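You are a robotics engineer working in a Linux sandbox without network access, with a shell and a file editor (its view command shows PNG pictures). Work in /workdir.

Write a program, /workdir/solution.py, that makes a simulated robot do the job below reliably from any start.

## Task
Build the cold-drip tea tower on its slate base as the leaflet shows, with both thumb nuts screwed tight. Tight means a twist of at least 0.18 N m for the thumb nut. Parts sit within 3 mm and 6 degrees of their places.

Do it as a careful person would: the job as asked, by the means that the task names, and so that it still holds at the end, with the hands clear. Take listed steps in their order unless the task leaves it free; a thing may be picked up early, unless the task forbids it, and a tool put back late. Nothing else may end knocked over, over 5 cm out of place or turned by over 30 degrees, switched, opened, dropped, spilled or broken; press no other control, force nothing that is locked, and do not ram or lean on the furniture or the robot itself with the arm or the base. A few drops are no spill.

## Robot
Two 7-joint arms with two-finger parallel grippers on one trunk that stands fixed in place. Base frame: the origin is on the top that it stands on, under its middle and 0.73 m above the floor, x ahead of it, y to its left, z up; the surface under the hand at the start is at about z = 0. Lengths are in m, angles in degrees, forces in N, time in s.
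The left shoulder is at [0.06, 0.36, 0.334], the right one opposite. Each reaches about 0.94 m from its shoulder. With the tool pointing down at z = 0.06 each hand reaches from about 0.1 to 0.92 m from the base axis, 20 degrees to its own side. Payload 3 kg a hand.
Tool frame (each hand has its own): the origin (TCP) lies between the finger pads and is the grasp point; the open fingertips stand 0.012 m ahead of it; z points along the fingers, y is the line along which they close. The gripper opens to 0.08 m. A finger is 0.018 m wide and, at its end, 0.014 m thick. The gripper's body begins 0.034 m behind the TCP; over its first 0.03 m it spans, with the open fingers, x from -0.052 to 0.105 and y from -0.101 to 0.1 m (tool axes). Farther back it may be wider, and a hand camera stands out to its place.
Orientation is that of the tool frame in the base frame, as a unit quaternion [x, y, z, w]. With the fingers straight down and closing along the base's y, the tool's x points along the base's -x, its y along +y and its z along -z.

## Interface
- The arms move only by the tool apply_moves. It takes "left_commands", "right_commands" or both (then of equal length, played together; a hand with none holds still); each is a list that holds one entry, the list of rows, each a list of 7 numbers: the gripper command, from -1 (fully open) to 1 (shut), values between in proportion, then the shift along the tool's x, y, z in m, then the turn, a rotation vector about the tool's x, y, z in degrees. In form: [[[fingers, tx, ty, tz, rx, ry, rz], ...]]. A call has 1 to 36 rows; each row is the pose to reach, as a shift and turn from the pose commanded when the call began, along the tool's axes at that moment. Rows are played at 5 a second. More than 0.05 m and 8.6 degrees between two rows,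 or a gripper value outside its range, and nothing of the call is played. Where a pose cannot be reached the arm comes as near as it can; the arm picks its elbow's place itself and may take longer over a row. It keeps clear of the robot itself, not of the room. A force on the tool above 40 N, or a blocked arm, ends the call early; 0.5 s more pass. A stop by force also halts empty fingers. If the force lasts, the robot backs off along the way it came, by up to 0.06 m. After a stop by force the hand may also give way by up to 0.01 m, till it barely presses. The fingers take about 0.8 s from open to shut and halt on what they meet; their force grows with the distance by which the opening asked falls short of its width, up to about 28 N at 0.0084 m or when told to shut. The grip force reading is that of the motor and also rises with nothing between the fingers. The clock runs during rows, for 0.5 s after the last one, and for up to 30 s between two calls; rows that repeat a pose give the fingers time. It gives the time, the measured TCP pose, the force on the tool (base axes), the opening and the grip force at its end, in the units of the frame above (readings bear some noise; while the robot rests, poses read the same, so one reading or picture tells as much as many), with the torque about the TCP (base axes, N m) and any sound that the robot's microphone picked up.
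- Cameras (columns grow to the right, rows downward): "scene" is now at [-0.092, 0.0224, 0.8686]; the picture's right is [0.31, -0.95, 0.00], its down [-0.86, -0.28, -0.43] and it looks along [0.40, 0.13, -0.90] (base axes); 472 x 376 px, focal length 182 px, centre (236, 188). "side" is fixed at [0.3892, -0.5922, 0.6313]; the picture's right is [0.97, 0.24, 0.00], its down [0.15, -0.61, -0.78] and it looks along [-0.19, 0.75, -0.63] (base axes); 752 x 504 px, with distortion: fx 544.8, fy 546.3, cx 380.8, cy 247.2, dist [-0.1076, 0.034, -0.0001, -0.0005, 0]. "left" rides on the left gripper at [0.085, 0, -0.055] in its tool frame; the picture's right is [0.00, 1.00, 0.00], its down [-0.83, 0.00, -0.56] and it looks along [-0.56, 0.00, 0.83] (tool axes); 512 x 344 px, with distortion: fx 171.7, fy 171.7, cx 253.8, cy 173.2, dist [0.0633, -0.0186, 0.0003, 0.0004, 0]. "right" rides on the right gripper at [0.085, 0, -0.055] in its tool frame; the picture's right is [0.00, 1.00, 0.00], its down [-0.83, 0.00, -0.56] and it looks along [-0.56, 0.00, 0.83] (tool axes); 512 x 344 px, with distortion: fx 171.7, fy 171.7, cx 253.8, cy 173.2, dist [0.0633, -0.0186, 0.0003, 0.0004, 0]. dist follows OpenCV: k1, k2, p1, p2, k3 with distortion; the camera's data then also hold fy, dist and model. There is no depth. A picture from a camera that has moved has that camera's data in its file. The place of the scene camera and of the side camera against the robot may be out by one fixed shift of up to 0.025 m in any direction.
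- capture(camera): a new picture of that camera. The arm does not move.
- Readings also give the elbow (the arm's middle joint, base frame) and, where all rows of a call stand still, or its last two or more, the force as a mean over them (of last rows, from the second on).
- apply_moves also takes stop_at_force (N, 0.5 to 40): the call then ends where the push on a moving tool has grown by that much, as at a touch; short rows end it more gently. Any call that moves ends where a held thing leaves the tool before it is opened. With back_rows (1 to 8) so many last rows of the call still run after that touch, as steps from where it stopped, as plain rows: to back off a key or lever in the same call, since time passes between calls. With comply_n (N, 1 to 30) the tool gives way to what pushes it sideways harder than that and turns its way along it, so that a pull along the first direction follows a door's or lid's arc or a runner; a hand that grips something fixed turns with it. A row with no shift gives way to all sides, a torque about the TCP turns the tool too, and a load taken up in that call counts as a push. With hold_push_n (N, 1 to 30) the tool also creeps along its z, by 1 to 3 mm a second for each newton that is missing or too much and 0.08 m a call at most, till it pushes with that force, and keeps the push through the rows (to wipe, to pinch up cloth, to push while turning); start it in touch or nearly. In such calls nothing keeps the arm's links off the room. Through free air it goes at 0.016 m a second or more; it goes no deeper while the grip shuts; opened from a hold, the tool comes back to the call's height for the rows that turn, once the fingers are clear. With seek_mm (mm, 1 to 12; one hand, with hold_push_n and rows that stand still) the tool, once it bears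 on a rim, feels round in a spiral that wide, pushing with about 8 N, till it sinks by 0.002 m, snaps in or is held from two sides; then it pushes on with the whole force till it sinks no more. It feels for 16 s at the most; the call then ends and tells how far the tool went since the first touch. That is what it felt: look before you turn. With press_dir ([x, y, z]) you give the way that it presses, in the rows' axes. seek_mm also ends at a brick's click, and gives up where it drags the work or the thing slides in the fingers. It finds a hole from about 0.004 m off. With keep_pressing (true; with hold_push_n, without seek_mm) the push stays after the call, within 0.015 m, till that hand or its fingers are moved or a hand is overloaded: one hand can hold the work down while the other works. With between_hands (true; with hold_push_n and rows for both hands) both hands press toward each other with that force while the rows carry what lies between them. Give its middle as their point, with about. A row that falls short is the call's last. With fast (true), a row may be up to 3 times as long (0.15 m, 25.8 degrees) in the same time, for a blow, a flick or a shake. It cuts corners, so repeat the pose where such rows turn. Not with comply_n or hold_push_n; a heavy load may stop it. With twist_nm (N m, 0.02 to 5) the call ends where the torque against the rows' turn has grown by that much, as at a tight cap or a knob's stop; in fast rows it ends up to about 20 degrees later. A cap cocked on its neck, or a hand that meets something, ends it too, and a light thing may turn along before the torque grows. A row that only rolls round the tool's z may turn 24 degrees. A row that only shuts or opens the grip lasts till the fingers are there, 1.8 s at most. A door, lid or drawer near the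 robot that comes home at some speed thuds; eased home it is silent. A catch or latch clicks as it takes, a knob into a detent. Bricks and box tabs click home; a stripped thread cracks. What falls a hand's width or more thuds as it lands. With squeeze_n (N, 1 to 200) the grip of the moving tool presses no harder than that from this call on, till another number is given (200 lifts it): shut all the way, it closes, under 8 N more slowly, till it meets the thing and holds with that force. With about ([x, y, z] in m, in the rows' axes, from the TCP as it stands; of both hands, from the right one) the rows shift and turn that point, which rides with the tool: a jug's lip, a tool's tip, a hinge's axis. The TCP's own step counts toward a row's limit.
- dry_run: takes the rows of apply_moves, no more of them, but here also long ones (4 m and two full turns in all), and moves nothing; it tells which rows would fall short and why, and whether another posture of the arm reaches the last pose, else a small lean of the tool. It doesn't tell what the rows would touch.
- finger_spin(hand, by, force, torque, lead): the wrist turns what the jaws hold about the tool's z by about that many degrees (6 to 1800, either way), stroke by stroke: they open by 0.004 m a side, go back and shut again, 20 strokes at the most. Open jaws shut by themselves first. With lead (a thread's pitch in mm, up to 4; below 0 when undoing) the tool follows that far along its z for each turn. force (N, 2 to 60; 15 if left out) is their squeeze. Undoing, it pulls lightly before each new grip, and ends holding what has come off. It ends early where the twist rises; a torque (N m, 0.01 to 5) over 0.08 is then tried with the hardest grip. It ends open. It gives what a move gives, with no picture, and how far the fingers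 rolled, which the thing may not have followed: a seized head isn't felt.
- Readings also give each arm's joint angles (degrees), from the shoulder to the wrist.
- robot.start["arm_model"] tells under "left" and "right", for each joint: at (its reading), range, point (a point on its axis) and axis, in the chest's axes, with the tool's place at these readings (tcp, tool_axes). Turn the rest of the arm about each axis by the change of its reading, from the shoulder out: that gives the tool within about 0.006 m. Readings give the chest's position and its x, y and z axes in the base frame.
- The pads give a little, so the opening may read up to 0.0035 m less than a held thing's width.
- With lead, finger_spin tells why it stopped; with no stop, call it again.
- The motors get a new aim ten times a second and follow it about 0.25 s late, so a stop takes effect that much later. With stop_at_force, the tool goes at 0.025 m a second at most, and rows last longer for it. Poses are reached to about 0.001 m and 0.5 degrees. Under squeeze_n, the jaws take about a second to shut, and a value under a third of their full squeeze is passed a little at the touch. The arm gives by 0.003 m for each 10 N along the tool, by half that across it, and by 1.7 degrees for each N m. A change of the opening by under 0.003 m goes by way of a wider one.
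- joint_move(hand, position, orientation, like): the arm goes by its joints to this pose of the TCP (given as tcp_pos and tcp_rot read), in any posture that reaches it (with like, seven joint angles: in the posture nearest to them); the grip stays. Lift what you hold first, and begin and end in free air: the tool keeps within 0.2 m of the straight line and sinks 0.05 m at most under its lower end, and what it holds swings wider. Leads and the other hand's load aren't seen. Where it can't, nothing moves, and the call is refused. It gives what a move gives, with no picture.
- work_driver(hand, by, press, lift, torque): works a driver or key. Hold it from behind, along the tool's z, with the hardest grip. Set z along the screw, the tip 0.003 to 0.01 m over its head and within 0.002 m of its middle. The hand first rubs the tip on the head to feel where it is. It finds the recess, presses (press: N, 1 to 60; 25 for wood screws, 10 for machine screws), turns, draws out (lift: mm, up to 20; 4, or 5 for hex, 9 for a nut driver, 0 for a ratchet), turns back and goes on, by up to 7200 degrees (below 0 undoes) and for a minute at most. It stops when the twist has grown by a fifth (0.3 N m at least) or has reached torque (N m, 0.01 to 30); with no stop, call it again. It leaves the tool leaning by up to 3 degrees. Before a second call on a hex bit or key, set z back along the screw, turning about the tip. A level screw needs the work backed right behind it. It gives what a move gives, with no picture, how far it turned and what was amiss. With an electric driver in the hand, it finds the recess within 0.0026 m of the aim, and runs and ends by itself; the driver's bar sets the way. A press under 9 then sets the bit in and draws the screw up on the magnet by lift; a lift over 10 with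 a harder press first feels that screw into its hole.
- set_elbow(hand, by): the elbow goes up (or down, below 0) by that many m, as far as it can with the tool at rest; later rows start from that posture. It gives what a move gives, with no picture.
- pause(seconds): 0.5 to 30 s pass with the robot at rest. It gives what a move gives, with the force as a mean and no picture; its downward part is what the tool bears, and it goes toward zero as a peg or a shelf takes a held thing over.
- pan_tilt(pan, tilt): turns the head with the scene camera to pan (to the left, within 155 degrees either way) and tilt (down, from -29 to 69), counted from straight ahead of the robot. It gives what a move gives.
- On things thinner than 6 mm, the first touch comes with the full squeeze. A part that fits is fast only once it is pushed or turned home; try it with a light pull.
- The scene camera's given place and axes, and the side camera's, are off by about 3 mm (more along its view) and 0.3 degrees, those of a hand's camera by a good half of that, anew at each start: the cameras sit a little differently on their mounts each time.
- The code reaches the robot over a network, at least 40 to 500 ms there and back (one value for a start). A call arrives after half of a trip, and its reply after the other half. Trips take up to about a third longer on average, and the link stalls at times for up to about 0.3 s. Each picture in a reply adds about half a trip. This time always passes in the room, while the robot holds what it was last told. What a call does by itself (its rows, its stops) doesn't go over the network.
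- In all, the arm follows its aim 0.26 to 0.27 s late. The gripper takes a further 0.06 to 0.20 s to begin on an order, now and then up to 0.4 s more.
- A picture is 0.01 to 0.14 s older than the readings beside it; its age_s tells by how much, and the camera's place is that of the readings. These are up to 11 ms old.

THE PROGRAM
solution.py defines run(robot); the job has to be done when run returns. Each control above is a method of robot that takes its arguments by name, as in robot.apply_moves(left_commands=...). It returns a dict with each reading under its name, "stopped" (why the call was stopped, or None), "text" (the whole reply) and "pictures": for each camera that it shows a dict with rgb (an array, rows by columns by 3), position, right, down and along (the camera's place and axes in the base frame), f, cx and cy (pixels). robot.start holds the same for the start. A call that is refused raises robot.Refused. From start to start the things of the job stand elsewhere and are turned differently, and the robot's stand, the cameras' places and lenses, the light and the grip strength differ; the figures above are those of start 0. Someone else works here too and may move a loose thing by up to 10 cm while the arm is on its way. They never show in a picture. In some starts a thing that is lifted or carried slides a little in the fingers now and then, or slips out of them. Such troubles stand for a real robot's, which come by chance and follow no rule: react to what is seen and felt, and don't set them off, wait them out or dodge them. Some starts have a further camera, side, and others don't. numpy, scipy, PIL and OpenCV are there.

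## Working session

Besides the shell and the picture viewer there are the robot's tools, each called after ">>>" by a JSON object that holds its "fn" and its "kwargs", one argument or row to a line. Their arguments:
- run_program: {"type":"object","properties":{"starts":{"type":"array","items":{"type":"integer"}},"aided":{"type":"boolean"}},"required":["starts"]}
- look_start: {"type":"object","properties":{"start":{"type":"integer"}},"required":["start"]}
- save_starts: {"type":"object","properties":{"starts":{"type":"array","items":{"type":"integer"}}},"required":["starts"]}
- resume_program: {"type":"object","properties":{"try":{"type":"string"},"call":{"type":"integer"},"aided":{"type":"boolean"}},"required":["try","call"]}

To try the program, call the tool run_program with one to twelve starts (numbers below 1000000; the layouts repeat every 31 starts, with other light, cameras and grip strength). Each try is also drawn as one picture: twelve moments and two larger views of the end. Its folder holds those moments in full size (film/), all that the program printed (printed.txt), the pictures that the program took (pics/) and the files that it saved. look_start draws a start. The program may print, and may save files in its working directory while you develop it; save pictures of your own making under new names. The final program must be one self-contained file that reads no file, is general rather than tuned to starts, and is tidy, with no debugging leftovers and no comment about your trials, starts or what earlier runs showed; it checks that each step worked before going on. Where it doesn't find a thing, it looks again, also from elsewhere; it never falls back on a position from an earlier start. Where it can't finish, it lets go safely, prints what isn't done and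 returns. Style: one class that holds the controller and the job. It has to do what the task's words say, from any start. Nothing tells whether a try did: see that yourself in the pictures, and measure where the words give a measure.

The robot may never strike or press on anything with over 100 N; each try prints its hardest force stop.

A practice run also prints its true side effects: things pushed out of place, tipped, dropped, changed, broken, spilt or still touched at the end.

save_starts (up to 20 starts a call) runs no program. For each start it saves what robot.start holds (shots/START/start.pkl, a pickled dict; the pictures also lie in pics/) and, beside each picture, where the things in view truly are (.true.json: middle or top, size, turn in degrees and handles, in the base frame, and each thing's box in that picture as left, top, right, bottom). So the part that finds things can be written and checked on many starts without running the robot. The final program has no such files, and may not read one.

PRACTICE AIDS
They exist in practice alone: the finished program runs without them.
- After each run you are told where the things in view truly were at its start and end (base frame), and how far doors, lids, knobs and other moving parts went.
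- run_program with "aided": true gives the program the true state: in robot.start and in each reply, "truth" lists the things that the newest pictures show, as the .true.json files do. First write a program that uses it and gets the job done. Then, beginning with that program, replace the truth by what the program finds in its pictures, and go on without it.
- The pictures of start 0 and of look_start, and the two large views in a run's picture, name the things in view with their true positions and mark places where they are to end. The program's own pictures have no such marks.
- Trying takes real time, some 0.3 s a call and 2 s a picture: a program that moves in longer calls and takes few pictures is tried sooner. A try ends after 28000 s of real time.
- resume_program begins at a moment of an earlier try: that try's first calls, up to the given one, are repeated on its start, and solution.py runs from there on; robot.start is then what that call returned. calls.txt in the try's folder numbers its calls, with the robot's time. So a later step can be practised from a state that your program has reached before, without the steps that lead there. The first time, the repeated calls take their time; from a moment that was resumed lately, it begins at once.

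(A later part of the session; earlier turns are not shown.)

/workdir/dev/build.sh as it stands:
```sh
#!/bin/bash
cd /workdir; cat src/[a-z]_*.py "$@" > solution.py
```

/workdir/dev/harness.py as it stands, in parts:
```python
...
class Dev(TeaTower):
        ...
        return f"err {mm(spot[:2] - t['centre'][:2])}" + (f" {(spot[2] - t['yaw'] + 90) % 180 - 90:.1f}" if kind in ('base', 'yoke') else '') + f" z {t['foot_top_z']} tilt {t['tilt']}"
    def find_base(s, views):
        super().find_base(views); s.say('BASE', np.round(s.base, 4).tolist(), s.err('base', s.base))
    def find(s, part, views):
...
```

```bash
cd /workdir; grep -h -E "PLAN|EXAMINED|SETBACK|LANDED|SKIP|EXC" runs/038_*/log.txt | cut -c1-170; grep -h -o "row [0-9]*: [a-z ']*" runs/038*/log.txt | sed 's/row [0-9]*://' | sort | uniq -c;  grep -h "joint_move  p \[-33" runs/038*/log.txt | grep -o "q \[[^]]*\]" | sort | uniq -c; cat tmp/p1.txt | tail -1
```

```text
  77  210.8 LANDED thumb nut [0.476, -0.266, 0.014] 90
 113  300.9 EXAMINED thumb nut 90 [   0.4758   -0.2668 -170.6297] err [-0.2, -0.8] z [-0.004, 0.031] tilt 90
 113  300.9 PLAN left lean -25 yaws 180.0 None relay [array([ 0.46, -0.2 ,  0.  ]), 0, np.int64(45), np.float64(220.0)] at [475.8, -266.8] 90
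 150  421.9 EXAMINED thumb nut 0 [ 0.4559 -0.2031  0.0719] err [-0.1, -0.1] z [0.0, 0.021] tilt 0
 175  489.4 LANDED thumb nut [0.228, -0.249, 0.011] 0
 197  540.1 LANDED thumb nut [0.266, -0.274, 0.014] 90
 238  661.2 EXAMINED thumb nut 90 [ 0.2668 -0.2744  9.6908] err [0.8, -0.4] z [-0.002, 0.029] tilt 90
 238  661.2 PLAN left lean -25 yaws 180.0 None relay [array([ 0.26, -0.28,  0.  ]), 0, np.int64(45), np.float64(30.0)] at [266.8, -274.4] 90
 264  724.2 EXAMINED thumb nut 0 [ 0.2645 -0.2777 -0.1254] err [0.5, -0.7] z [0.0, 0.021] tilt 0
  77  217.3 LANDED thumb nut [0.372, -0.257, 0.014] 90
 113  310.2 EXAMINED thumb nut 90 [  0.3728  -0.2568 149.4513] err [0.8, 0.2] z [-0.005, 0.032] tilt 90
 113  310.2 PLAN left lean -25 yaws 180.0 None relay [array([ 0.36, -0.26,  0.  ]), 0, np.int64(45), np.float64(180.0)] at [372.8, -256.8] 90
 154  445.2 EXAMINED thumb nut 0 [ 0.3546 -0.2602  0.0825] err [0.6, -0.2] z [0.0, 0.021] tilt 0
 154  445.2 SKIP thumb nut no room
 185  537.1 SKIP thumb nut no room
 216  630.2 SKIP thumb nut no room
 244  717.6 SKIP thumb nut no room
  76  185.4 LANDED thumb nut [0.193, -0.097, 0.014] 90
 119  299.5 EXAMINED thumb nut 90 [  0.1929  -0.0959 -59.6781] err [-0.1, 1.1] z [-0.003, 0.03] tilt 90
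 119  299.5 PLAN left lean -25 yaws 180.0 None relay [array([ 0.2, -0.1,  0. ]), 0, np.int64(45), np.float64(330.0)] at [192.9, -95.9] 90
 146  357.9 EXAMINED thumb nut 0 [ 0.204  -0.1035  0.1035] err [-0.0, 0.5] z [0.0, 0.021] tilt 0
 167  397.4 LANDED thumb nut [0.198, -0.252, 0.011] 0
 189  443.5 LANDED thumb nut [0.207, -0.239, 0.014] 90
 231  562.8 EXAMINED thumb nut 90 [ 0.2065 -0.239  38.7089] err [-0.5, 0.0] z [-0.006, 0.033] tilt 90
 231  562.8 PLAN left lean -25 yaws 180.0 None relay [array([ 0.22, -0.24,  0.  ]), 0, np.int64(45), np.float64(20.0)] at [206.5, -239.0] 90
 260  638.1 EXAMINED thumb nut 0 [ 0.2261 -0.237   1.9643] err [0.1, 1.0] z [0.0, 0.021] tilt 0
      1  the arm is stretched
      1 q [-124, 15, -4, 95, 1, 69, -1]
      5 q [-124, 15, -4, 95, 1, 70, -1]
      1 q [-124, 16, -4, 95, 1, 70, -1]
      1 q [-125, 15, -3, 95, 1, 70, -1]
      1 q [-125, 15, -3, 95, 1, 70, 0]
     12 q [-125, 15, -4, 95, 1, 70, -1]
      2 q [-125, 15, -4, 95, 1, 70, 0]
      3 q [-125, 16, -4, 95, 1, 70, -1]
      2 q [-125, 16, -4, 95, 1, 70, 0]
      1 q [-8, -52, -92, 92, -52, 87, 29]
      1 q [-8, -52, -92, 92, -53, 88, 30]
      3 q [-86, 22, -49, 94, 17, 72, -11]
      1 q [-86, 22, -49, 95, 17, 72, -11]
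      1 q [-90, 20, -44, 94, 15, 71, -9]
      3 q [-90, 20, -44, 95, 14, 71, -9]
      1 q [-90, 20, -44, 95, 15, 71, -9]
      2 q [-91, 20, -43, 95, 14, 71, -9]
      1 q [-91, 20, -44, 95, 14, 71, -9]
      1 q [-96, 18, -36, 95, 11, 71, -7]
      1 q [-96, 18, -36, 95, 12, 70, -7]
      1 q [-96, 18, -37, 95, 12, 71, -7]
      1 q [-96, 19, -36, 94, 12, 71, -7]
      1 q [-96, 19, -36, 95, 12, 71, -7]
      1 q [-97, 18, -36, 94, 11, 71, -7]
      1 q [-97, 18, -36, 95, 11, 70, -7]
      1 q [-97, 19, -36, 94, 11, 71, -7]
      1 q [-98, 18, -34, 94, 11, 71, -7]
      4 q [-98, 18, -34, 95, 10, 70, -6]
      1 q [-98, 18, -34, 95, 10, 70, -7]
      1 q [-98, 18, -35, 95, 11, 70, -6]
      1 q [-98, 18, -35, 95, 11, 70, -7]
      1 q [-99, 18, -33, 94, 11, 71, -7]
      3 q [-99, 18, -33, 95, 10, 70, -6]
      1 q [-99, 18, -34, 94, 10, 71, -6]
      1 q [-99, 18, -34, 94, 11, 71, -7]
      4 q [-99, 18, -34, 95, 10, 70, -6]
      1 q [-99, 18, -34, 95, 10, 71, -6]
0  cara:l-15 pill:r pill:r yoke:r nut:r nut:l cham:r-35 filt:r15 valv:r glob:r lid:r 10s
```

```bash
cd /workdir && dev/build.sh dev/harness.py
```

```text
(no output)
```

>>> {"fn": "run_program", "kwargs": {
  "starts": [120,106,117,123,119,114,103,93,100,99,115,121],
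  "aided": true
}}

```text
start 120: the program ran to its end; ended at 374 s after 137 calls; force stops 0; side effects: none; picture: runs/039_start120/film.png
truly, at the start (base frame, m): slate base middle [0.264, 0.238, 0.07], turned 172.0 degrees; carafe middle [0.212, 0.5, 0.04], turned -94.0 degrees; pillar middle [0.214, 0.398, 0.045], turned 5.0 degrees; pillar middle [0.466, 0.197, 0.045], turned 65.0 degrees; yoke middle [0.417, 0.438, 0.007], turned -86.0 degrees; leaf chamber middle [0.272, 0.592, 0.034], turned 179.0 degrees; filter middle [0.318, 0.036, 0.039], turned -98.0 degrees; drip valve middle [0.475, -0.053, 0.02], turned 87.0 degrees; water globe middle [0.456, 0.033, 0.037], turned 81.0 degrees; globe lid middle [0.357, -0.193, 0.014], turned -150.0 degrees; thumb nut middle [0.336, 0.429, 0.011], turned -26.0 degrees; thumb nut middle [0.228, 0.037, 0.011], turned 73.0 degrees; leaflet middle [0.64, 0.19, 0.133], turned -93.0 degrees
truly, at the end (base frame, m): slate base middle [0.264, 0.238, 0.07], turned 172.0 degrees; carafe middle [0.502, 0.019, 0.04], turned -150.0 degrees; pillar middle [0.214, 0.398, 0.045], turned 5.0 degrees; pillar middle [0.466, 0.197, 0.045], turned 65.0 degrees; yoke middle [0.417, 0.438, 0.007], turned -86.0 degrees; leaf chamber middle [0.272, 0.592, 0.034], turned 179.0 degrees; filter middle [0.318, 0.036, 0.039], turned -98.0 degrees; drip valve middle [0.475, -0.053, 0.02], turned 87.0 degrees; water globe middle [0.421, 0.032, 0.037], turned 65.0 degrees; globe lid middle [0.357, -0.193, 0.014], turned -150.0 degrees; thumb nut middle [0.336, 0.429, 0.011], turned -26.0 degrees; thumb nut middle [0.228, 0.037, 0.011], turned 73.0 degrees
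Setback: the carafe slipped out of the fingers
EXC TypeError("Dev.find_base() got an unexpected keyword argument 'close'")
built 0 cpu 17

start 106: the program ran to its end; ended at 240 s after 87 calls; force stops 0; side effects: none; picture: runs/039_start106/film.png
truly, at the start (base frame, m): slate base middle [0.29, 0.198, 0.07], turned -84.0 degrees; carafe middle [0.365, 0.375, 0.04], turned -61.0 degrees; pillar middle [0.096, 0.167, 0.045], turned 81.0 degrees; pillar middle [0.493, 0.143, 0.045], turned 130.0 degrees; yoke middle [0.484, 0.388, 0.007], turned -93.0 degrees; leaf chamber middle [0.19, 0.561, 0.034], turned 34.0 degrees; filter middle [0.458, 0.206, 0.039], turned -156.0 degrees; drip valve middle [0.325, 0.009, 0.02], turned 35.0 degrees; water globe middle [0.463, -0.131, 0.037], turned -23.0 degrees; globe lid middle [0.245, -0.144, 0.014], turned 39.0 degrees; thumb nut middle [0.229, 0.462, 0.011], turned -33.0 degrees; thumb nut middle [0.191, -0.048, 0.011], turned 43.0 degrees; leaflet middle [0.644, 0.187, 0.133], turned -91.0 degrees
truly, at the end (base frame, m): slate base middle [0.29, 0.198, 0.07], turned -84.0 degrees; carafe middle [0.366, 0.375, 0.04], turned -62.0 degrees; pillar middle [0.096, 0.167, 0.045], turned 81.0 degrees; pillar middle [0.493, 0.143, 0.045], turned 130.0 degrees; yoke middle [0.484, 0.388, 0.007], turned -93.0 degrees; leaf chamber middle [0.19, 0.561, 0.034], turned 34.0 degrees; filter middle [0.458, 0.206, 0.039], turned -156.0 degrees; drip valve middle [0.325, 0.009, 0.02], turned 35.0 degrees; water globe middle [0.463, -0.131, 0.037], turned -23.0 degrees; globe lid middle [0.245, -0.144, 0.014], turned 39.0 degrees; thumb nut middle [0.229, 0.462, 0.011], turned -33.0 degrees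; thumb nut middle [0.191, -0.048, 0.011], turned 43.0 degrees
EXC TypeError("Dev.find_base() got an unexpected keyword argument 'close'")
built 0 cpu 11

start 117: the program ran to its end; ended at 242 s after 84 calls; force stops 0; side effects: none; picture: runs/039_start117/film.png
truly, at the start (base frame, m): slate base middle [0.258, 0.078, 0.07], turned -9.0 degrees; carafe middle [0.246, 0.215, 0.04], turned 76.0 degrees; pillar middle [0.49, 0.217, 0.045], turned -15.0 degrees; pillar middle [0.406, 0.14, 0.045], turned 12.0 degrees; yoke middle [0.383, 0.379, 0.007], turned 149.0 degrees; leaf chamber middle [0.063, 0.201, 0.034], turned 127.0 degrees; filter middle [0.448, -0.168, 0.039], turned -145.0 degrees; drip valve middle [0.256, -0.17, 0.02], turned -145.0 degrees; water globe middle [0.402, -0.054, 0.037], turned 6.0 degrees; globe lid middle [0.483, 0.151, 0.014], turned -13.0 degrees; thumb nut middle [0.177, 0.394, 0.011], turned 94.0 degrees; thumb nut middle [0.303, -0.038, 0.011], turned 114.0 degrees; leaflet middle [0.649, 0.063, 0.133], turned -89.0 degrees
truly, at the end (base frame, m): slate base middle [0.258, 0.078, 0.07], turned -9.0 degrees; carafe middle [0.245, 0.215, 0.04], turned 76.0 degrees; pillar middle [0.49, 0.217, 0.045], turned -15.0 degrees; pillar middle [0.406, 0.14, 0.045], turned 12.0 degrees; yoke middle [0.383, 0.379, 0.007], turned 149.0 degrees; leaf chamber middle [0.063, 0.201, 0.034], turned 127.0 degrees; filter middle [0.448, -0.168, 0.039], turned -145.0 degrees; drip valve middle [0.256, -0.17, 0.02], turned -145.0 degrees; water globe middle [0.402, -0.054, 0.037], turned 6.0 degrees; globe lid middle [0.483, 0.151, 0.014], turned -13.0 degrees; thumb nut middle [0.177, 0.394, 0.011], turned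 94.0 degrees; thumb nut middle [0.303, -0.038, 0.011], turned 114.0 degrees
EXC TypeError("Dev.find_base() got an unexpected keyword argument 'close'")
built 0 cpu 7

start 123: the program ran to its end; ended at 246 s after 82 calls; force stops 0; side effects: none; picture: runs/039_start123/film.png
truly, at the start (base frame, m): slate base middle [0.242, 0.077, 0.07], turned 6.0 degrees; carafe middle [0.284, 0.343, 0.04], turned 154.0 degrees; pillar middle [0.261, 0.185, 0.045], turned 38.0 degrees; pillar middle [0.186, -0.068, 0.045], turned 24.0 degrees; yoke middle [0.437, 0.326, 0.007], turned -75.0 degrees; leaf chamber middle [0.227, 0.471, 0.034], turned -82.0 degrees; filter middle [0.48, 0.144, 0.039], turned -142.0 degrees; drip valve middle [0.357, -0.258, 0.02], turned -5.0 degrees; water globe middle [0.458, -0.172, 0.037], turned 88.0 degrees; globe lid middle [0.46, -0.061, 0.014], turned 164.0 degrees; thumb nut middle [0.057, 0.229, 0.011], turned -169.0 degrees; thumb nut middle [0.341, -0.069, 0.011], turned 165.0 degrees; leaflet middle [0.632, 0.11, 0.133], turned -90.0 degrees
truly, at the end (base frame, m): slate base middle [0.242, 0.077, 0.07], turned 6.0 degrees; carafe middle [0.285, 0.343, 0.04], turned 154.0 degrees; pillar middle [0.261, 0.185, 0.045], turned 38.0 degrees; pillar middle [0.186, -0.068, 0.045], turned 24.0 degrees; yoke middle [0.437, 0.326, 0.007], turned -75.0 degrees; leaf chamber middle [0.227, 0.471, 0.034], turned -82.0 degrees; filter middle [0.48, 0.144, 0.039], turned -142.0 degrees; drip valve middle [0.357, -0.258, 0.02], turned -5.0 degrees; water globe middle [0.458, -0.172, 0.037], turned 88.0 degrees; globe lid middle [0.46, -0.061, 0.014], turned 164.0 degrees; thumb nut middle [0.057, 0.229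, 0.011], turned -169.0 degrees; thumb nut middle [0.341, -0.069, 0.011], turned 165.0 degrees
EXC TypeError("Dev.find_base() got an unexpected keyword argument 'close'")
built 0 cpu 9

start 119: the program ran to its end; ended at 233 s after 86 calls; force stops 0; side effects: none; picture: runs/039_start119/film.png
truly, at the start (base frame, m): slate base middle [0.304, 0.088, 0.07], turned -94.0 degrees; carafe middle [0.471, 0.147, 0.04], turned -64.0 degrees; pillar middle [0.176, 0.393, 0.045], turned -97.0 degrees; pillar middle [0.429, -0.185, 0.045], turned -129.0 degrees; yoke middle [0.46, 0.365, 0.007], turned -88.0 degrees; leaf chamber middle [0.355, 0.361, 0.034], turned -171.0 degrees; filter middle [0.182, 0.181, 0.039], turned 26.0 degrees; drip valve middle [0.311, -0.275, 0.02], turned -124.0 degrees; water globe middle [0.14, 0.022, 0.037], turned -30.0 degrees; globe lid middle [0.321, -0.08, 0.014], turned 178.0 degrees; thumb nut middle [0.197, 0.325, 0.011], turned 17.0 degrees; thumb nut middle [0.096, -0.22, 0.011], turned 124.0 degrees; leaflet middle [0.652, 0.084, 0.133], turned -90.0 degrees
truly, at the end (base frame, m): slate base middle [0.304, 0.088, 0.07], turned -94.0 degrees; carafe middle [0.471, 0.146, 0.04], turned -64.0 degrees; pillar middle [0.176, 0.393, 0.045], turned -97.0 degrees; pillar middle [0.429, -0.185, 0.045], turned -129.0 degrees; yoke middle [0.46, 0.365, 0.007], turned -88.0 degrees; leaf chamber middle [0.355, 0.361, 0.034], turned -171.0 degrees; filter middle [0.182, 0.181, 0.039], turned 26.0 degrees; drip valve middle [0.311, -0.275, 0.02], turned -124.0 degrees; water globe middle [0.14, 0.022, 0.037], turned -30.0 degrees; globe lid middle [0.321, -0.08, 0.014], turned 178.0 degrees; thumb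 nut middle [0.197, 0.325, 0.011], turned 17.0 degrees; thumb nut middle [0.096, -0.22, 0.011], turned 124.0 degrees
EXC TypeError("Dev.find_base() got an unexpected keyword argument 'close'")
built 0 cpu 7

start 114: the program ran to its end; ended at 238 s after 85 calls; force stops 0; side effects: none; picture: runs/039_start114/film.png
truly, at the start (base frame, m): slate base middle [0.237, -0.038, 0.07], turned -4.0 degrees; carafe middle [0.346, 0.32, 0.04], turned 3.0 degrees; pillar middle [0.331, 0.189, 0.045], turned 34.0 degrees; pillar middle [0.498, -0.355, 0.045], turned 30.0 degrees; yoke middle [0.461, 0.171, 0.007], turned -99.0 degrees; leaf chamber middle [0.185, 0.106, 0.034], turned 78.0 degrees; filter middle [0.417, -0.292, 0.039], turned 90.0 degrees; drip valve middle [0.174, -0.276, 0.02], turned -161.0 degrees; water globe middle [0.168, -0.182, 0.037], turned -102.0 degrees; globe lid middle [0.47, -0.022, 0.014], turned 171.0 degrees; thumb nut middle [0.264, 0.325, 0.011], turned -161.0 degrees; thumb nut middle [0.421, -0.162, 0.011], turned -151.0 degrees; leaflet middle [0.633, 0.0, 0.133], turned -89.0 degrees
truly, at the end (base frame, m): slate base middle [0.237, -0.038, 0.07], turned -4.0 degrees; carafe middle [0.346, 0.319, 0.04], turned 3.0 degrees; pillar middle [0.331, 0.189, 0.045], turned 34.0 degrees; pillar middle [0.498, -0.355, 0.045], turned 30.0 degrees; yoke middle [0.461, 0.171, 0.007], turned -99.0 degrees; leaf chamber middle [0.185, 0.106, 0.034], turned 78.0 degrees; filter middle [0.417, -0.292, 0.039], turned 90.0 degrees; drip valve middle [0.174, -0.276, 0.02], turned -161.0 degrees; water globe middle [0.168, -0.182, 0.037], turned -102.0 degrees; globe lid middle [0.47, -0.022, 0.014], turned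 171.0 degrees; thumb nut middle [0.264, 0.325, 0.011], turned -161.0 degrees; thumb nut middle [0.421, -0.162, 0.011], turned -151.0 degrees
EXC TypeError("Dev.find_base() got an unexpected keyword argument 'close'")
built 0 cpu 8

start 103: the program ran to its end; ended at 266 s after 90 calls; force stops 0; side effects: none; picture: runs/039_start103/film.png
truly, at the start (base frame, m): slate base middle [0.215, 0.076, 0.07], turned 108.0 degrees; carafe middle [0.21, 0.345, 0.04], turned 107.0 degrees; pillar middle [0.272, -0.074, 0.045], turned -137.0 degrees; pillar middle [0.225, -0.137, 0.045], turned -34.0 degrees; yoke middle [0.427, 0.197, 0.007], turned -90.0 degrees; leaf chamber middle [-0.012, 0.197, 0.034], turned -91.0 degrees; filter middle [0.206, -0.244, 0.039], turned -90.0 degrees; drip valve middle [0.416, 0.048, 0.02], turned 18.0 degrees; water globe middle [0.356, -0.228, 0.037], turned -61.0 degrees; globe lid middle [0.089, -0.171, 0.014], turned 56.0 degrees; thumb nut middle [0.313, 0.255, 0.011], turned 108.0 degrees; thumb nut middle [0.442, -0.092, 0.011], turned -22.0 degrees; leaflet middle [0.594, -0.062, 0.133], turned -88.0 degrees
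truly, at the end (base frame, m): slate base middle [0.215, 0.076, 0.07], turned 108.0 degrees; carafe middle [0.21, 0.267, 0.04], turned 114.0 degrees; pillar middle [0.272, -0.074, 0.045], turned -137.0 degrees; pillar middle [0.225, -0.137, 0.045], turned -34.0 degrees; yoke middle [0.427, 0.197, 0.007], turned -90.0 degrees; leaf chamber middle [-0.012, 0.197, 0.034], turned -91.0 degrees; filter middle [0.206, -0.244, 0.039], turned -90.0 degrees; drip valve middle [0.416, 0.048, 0.02], turned 18.0 degrees; water globe middle [0.356, -0.228, 0.037], turned -61.0 degrees; globe lid middle [0.089, -0.171, 0.014], turned 56.0 degrees; thumb nut middle [0.313, 0.255, 0.011], turned 108.0 degrees; thumb nut middle [0.442, -0.092, 0.011], turned -22.0 degrees
EXC TypeError("Dev.find_base() got an unexpected keyword argument 'close'")
built 0 cpu 10

start 93: the program ran to its end; ended at 231 s after 78 calls; force stops 0; side effects: none; picture: runs/039_start93/film.png
truly, at the start (base frame, m): slate base middle [0.312, 0.151, 0.07], turned 3.0 degrees; carafe middle [0.395, 0.427, 0.04], turned 48.0 degrees; pillar middle [0.485, 0.234, 0.045], turned -172.0 degrees; pillar middle [0.32, -0.097, 0.045], turned 85.0 degrees; yoke middle [0.407, 0.312, 0.007], turned -3.0 degrees; leaf chamber middle [0.209, 0.353, 0.034], turned 102.0 degrees; filter middle [0.097, 0.07, 0.039], turned 20.0 degrees; drip valve middle [0.319, -0.002, 0.02], turned 145.0 degrees; water globe middle [0.475, 0.122, 0.037], turned -102.0 degrees; globe lid middle [0.432, -0.155, 0.014], turned 94.0 degrees; thumb nut middle [0.155, 0.198, 0.011], turned 64.0 degrees; thumb nut middle [0.18, -0.154, 0.011], turned -154.0 degrees; leaflet middle [0.645, 0.164, 0.133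], turned -92.0 degrees
truly, at the end (base frame, m): slate base middle [0.312, 0.151, 0.07], turned 3.0 degrees; carafe middle [0.393, 0.428, 0.04], turned 49.0 degrees; pillar middle [0.485, 0.234, 0.045], turned -172.0 degrees; pillar middle [0.32, -0.097, 0.045], turned 85.0 degrees; yoke middle [0.407, 0.312, 0.007], turned -3.0 degrees; leaf chamber middle [0.209, 0.353, 0.034], turned 102.0 degrees; filter middle [0.097, 0.07, 0.039], turned 20.0 degrees; drip valve middle [0.319, -0.002, 0.02], turned 145.0 degrees; water globe middle [0.475, 0.122, 0.037], turned -102.0 degrees; globe lid middle [0.432, -0.155, 0.014], turned 94.0 degrees; thumb nut middle [0.155, 0.198, 0.011], turned 64.0 degrees; thumb nut middle [0.18, -0.154, 0.011], turned -154.0 degrees
EXC TypeError("Dev.find_base() got an unexpected keyword argument 'close'")
built 0 cpu 7

start 100: the program ran to its end; ended at 233 s after 78 calls; force stops 0; side effects: none; picture: runs/039_start100/film.png
truly, at the start (base frame, m): slate base middle [0.325, -0.02, 0.07], turned -90.0 degrees; carafe middle [0.17, -0.063, 0.04], turned 81.0 degrees; pillar middle [0.111, 0.167, 0.045], turned -163.0 degrees; pillar middle [0.324, -0.372, 0.045], turned 36.0 degrees; yoke middle [0.402, 0.163, 0.007], turned -16.0 degrees; leaf chamber middle [0.189, 0.381, 0.034], turned -71.0 degrees; filter middle [0.217, -0.154, 0.039], turned -65.0 degrees; drip valve middle [0.466, -0.212, 0.02], turned -27.0 degrees; water globe middle [0.448, 0.014, 0.037], turned -71.0 degrees; globe lid middle [0.105, -0.235, 0.014], turned -83.0 degrees; thumb nut middle [0.239, 0.136, 0.011], turned 71.0 degrees; thumb nut middle [0.24, -0.217, 0.011], turned 177.0 degrees; leaflet middle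 [0.631, -0.064, 0.133], turned -87.0 degrees
truly, at the end (base frame, m): slate base middle [0.325, -0.02, 0.07], turned -90.0 degrees; carafe middle [0.171, -0.064, 0.04], turned 81.0 degrees; pillar middle [0.111, 0.167, 0.045], turned -163.0 degrees; pillar middle [0.324, -0.372, 0.045], turned 36.0 degrees; yoke middle [0.402, 0.163, 0.007], turned -16.0 degrees; leaf chamber middle [0.189, 0.381, 0.034], turned -71.0 degrees; filter middle [0.217, -0.154, 0.039], turned -65.0 degrees; drip valve middle [0.466, -0.212, 0.02], turned -27.0 degrees; water globe middle [0.448, 0.014, 0.037], turned -71.0 degrees; globe lid middle [0.105, -0.235, 0.014], turned -83.0 degrees; thumb nut middle [0.239, 0.136, 0.011], turned 71.0 degrees; thumb nut middle [0.24, -0.217, 0.011], turned 177.0 degrees
EXC TypeError("Dev.find_base() got an unexpected keyword argument 'close'")
built 0 cpu 7

start 99: the program ran to its end; ended at 231 s after 85 calls; force stops 0; side effects: none; picture: runs/039_start99/film.png
truly, at the start (base frame, m): slate base middle [0.344, -0.033, 0.07], turned -84.0 degrees; carafe middle [0.204, 0.111, 0.04], turned -142.0 degrees; pillar middle [0.443, 0.109, 0.045], turned -139.0 degrees; pillar middle [0.14, -0.172, 0.045], turned 99.0 degrees; yoke middle [0.364, 0.269, 0.007], turned -56.0 degrees; leaf chamber middle [0.217, 0.289, 0.034], turned -110.0 degrees; filter middle [0.343, -0.204, 0.039], turned 91.0 degrees; drip valve middle [0.473, -0.074, 0.02], turned 42.0 degrees; water globe middle [0.409, -0.327, 0.037], turned 83.0 degrees; globe lid middle [0.054, -0.197, 0.014], turned -32.0 degrees; thumb nut middle [0.21, -0.069, 0.011], turned -180.0 degrees; thumb nut middle [0.11, -0.012, 0.011], turned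 -53.0 degrees; leaflet middle [0.64, -0.01, 0.133], turned -87.0 degrees
truly, at the end (base frame, m): slate base middle [0.344, -0.033, 0.07], turned -84.0 degrees; carafe middle [0.204, 0.111, 0.04], turned -144.0 degrees; pillar middle [0.443, 0.109, 0.045], turned -139.0 degrees; pillar middle [0.14, -0.172, 0.045], turned 99.0 degrees; yoke middle [0.364, 0.269, 0.007], turned -56.0 degrees; leaf chamber middle [0.217, 0.289, 0.034], turned -110.0 degrees; filter middle [0.343, -0.204, 0.039], turned 91.0 degrees; drip valve middle [0.473, -0.074, 0.02], turned 42.0 degrees; water globe middle [0.409, -0.327, 0.037], turned 83.0 degrees; globe lid middle [0.054, -0.197, 0.014], turned -32.0 degrees; thumb nut middle [0.21, -0.069, 0.011], turned -180.0 degrees; thumb nut middle [0.11, -0.012, 0.011], turned -53.0 degrees
EXC TypeError("Dev.find_base() got an unexpected keyword argument 'close'")
built 0 cpu 7

start 115: the program ran to its end; ended at 266 s after 102 calls; force stops 0; side effects: none; picture: runs/039_start115/film.png
truly, at the start (base frame, m): slate base middle [0.215, 0.12, 0.07], turned -139.0 degrees; carafe middle [0.221, 0.483, 0.04], turned 154.0 degrees; pillar middle [0.322, 0.333, 0.045], turned 120.0 degrees; pillar middle [0.421, -0.162, 0.045], turned -150.0 degrees; yoke middle [0.429, 0.278, 0.007], turned -77.0 degrees; leaf chamber middle [0.199, 0.34, 0.034], turned -89.0 degrees; filter middle [0.192, -0.214, 0.039], turned -165.0 degrees; drip valve middle [0.453, 0.042, 0.02], turned 88.0 degrees; water globe middle [0.341, -0.146, 0.037], turned 112.0 degrees; globe lid middle [0.363, -0.283, 0.014], turned 140.0 degrees; thumb nut middle [0.138, 0.492, 0.011], turned 151.0 degrees; thumb nut middle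 [0.521, -0.114, 0.011], turned -51.0 degrees; leaflet middle [0.616, 0.148, 0.133], turned -89.0 degrees
truly, at the end (base frame, m): slate base middle [0.215, 0.12, 0.07], turned -139.0 degrees; carafe middle [0.32, 0.001, 0.04], turned 134.0 degrees; pillar middle [0.322, 0.333, 0.045], turned 120.0 degrees; pillar middle [0.421, -0.162, 0.045], turned -150.0 degrees; yoke middle [0.429, 0.278, 0.007], turned -77.0 degrees; leaf chamber middle [0.199, 0.34, 0.034], turned -89.0 degrees; filter middle [0.192, -0.214, 0.039], turned -165.0 degrees; drip valve middle [0.453, 0.042, 0.02], turned 88.0 degrees; water globe middle [0.341, -0.146, 0.037], turned 112.0 degrees; globe lid middle [0.363, -0.283, 0.014], turned 140.0 degrees; thumb nut middle [0.138, 0.492, 0.011], turned 151.0 degrees; thumb nut middle [0.521, -0.114, 0.011], turned -51.0 degrees
EXC TypeError("Dev.find_base() got an unexpected keyword argument 'close'")
built 0 cpu 9

start 121: the program ran to its end; ended at 408 s after 158 calls; force stops 0; side effects: none; picture: runs/039_start121/film.png
truly, at the start (base frame, m): slate base middle [0.322, 0.175, 0.07], turned -89.0 degrees; pillar middle [0.192, 0.205, 0.045], turned 147.0 degrees; pillar middle [0.372, 0.348, 0.045], turned -179.0 degrees; yoke middle [0.473, 0.428, 0.007], turned -84.0 degrees; leaf chamber middle [0.36, 0.529, 0.034], turned -55.0 degrees; filter middle [0.129, 0.112, 0.039], turned -97.0 degrees; drip valve middle [0.462, 0.096, 0.02], turned 169.0 degrees; water globe middle [0.22, -0.004, 0.037], turned 59.0 degrees; globe lid middle [0.415, -0.045, 0.014], turned -76.0 degrees; thumb nut middle [0.437, 0.207, 0.011], turned 3.0 degrees; thumb nut middle [0.332, -0.052, 0.011], turned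 14.0 degrees; leaflet middle [0.645, 0.165, 0.133], turned -89.0 degrees
truly, at the end (base frame, m): slate base middle [0.322, 0.175, 0.07], turned -89.0 degrees; carafe middle [0.402, -0.2, 0.04], turned 152.0 degrees; pillar middle [0.192, 0.205, 0.045], turned 147.0 degrees; pillar middle [0.372, 0.348, 0.045], turned -179.0 degrees; yoke middle [0.473, 0.428, 0.007], turned -84.0 degrees; leaf chamber middle [0.36, 0.529, 0.034], turned -55.0 degrees; filter middle [0.129, 0.112, 0.039], turned -97.0 degrees; drip valve middle [0.462, 0.096, 0.02], turned 169.0 degrees; water globe middle [0.22, -0.004, 0.037], turned 59.0 degrees; globe lid middle [0.415, -0.045, 0.014], turned -76.0 degrees; thumb nut middle [0.437, 0.207, 0.011], turned 3.0 degrees; thumb nut middle [0.332, -0.052, 0.011], turned 14.0 degrees
Setback: the carafe slipped out of the fingers
EXC TypeError("Dev.find_base() got an unexpected keyword argument 'close'")
built 0 cpu 16
```

```bash
cd /workdir && sed -i "s/def find_base(s, views):/def find_base(s, views, **k):/; s/super().find_base(views);/super().find_base(views, **k);/" dev/harness.py && dev/build.sh dev/harness.py; rm -rf runs/039_*
```

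```text
(no output)
```

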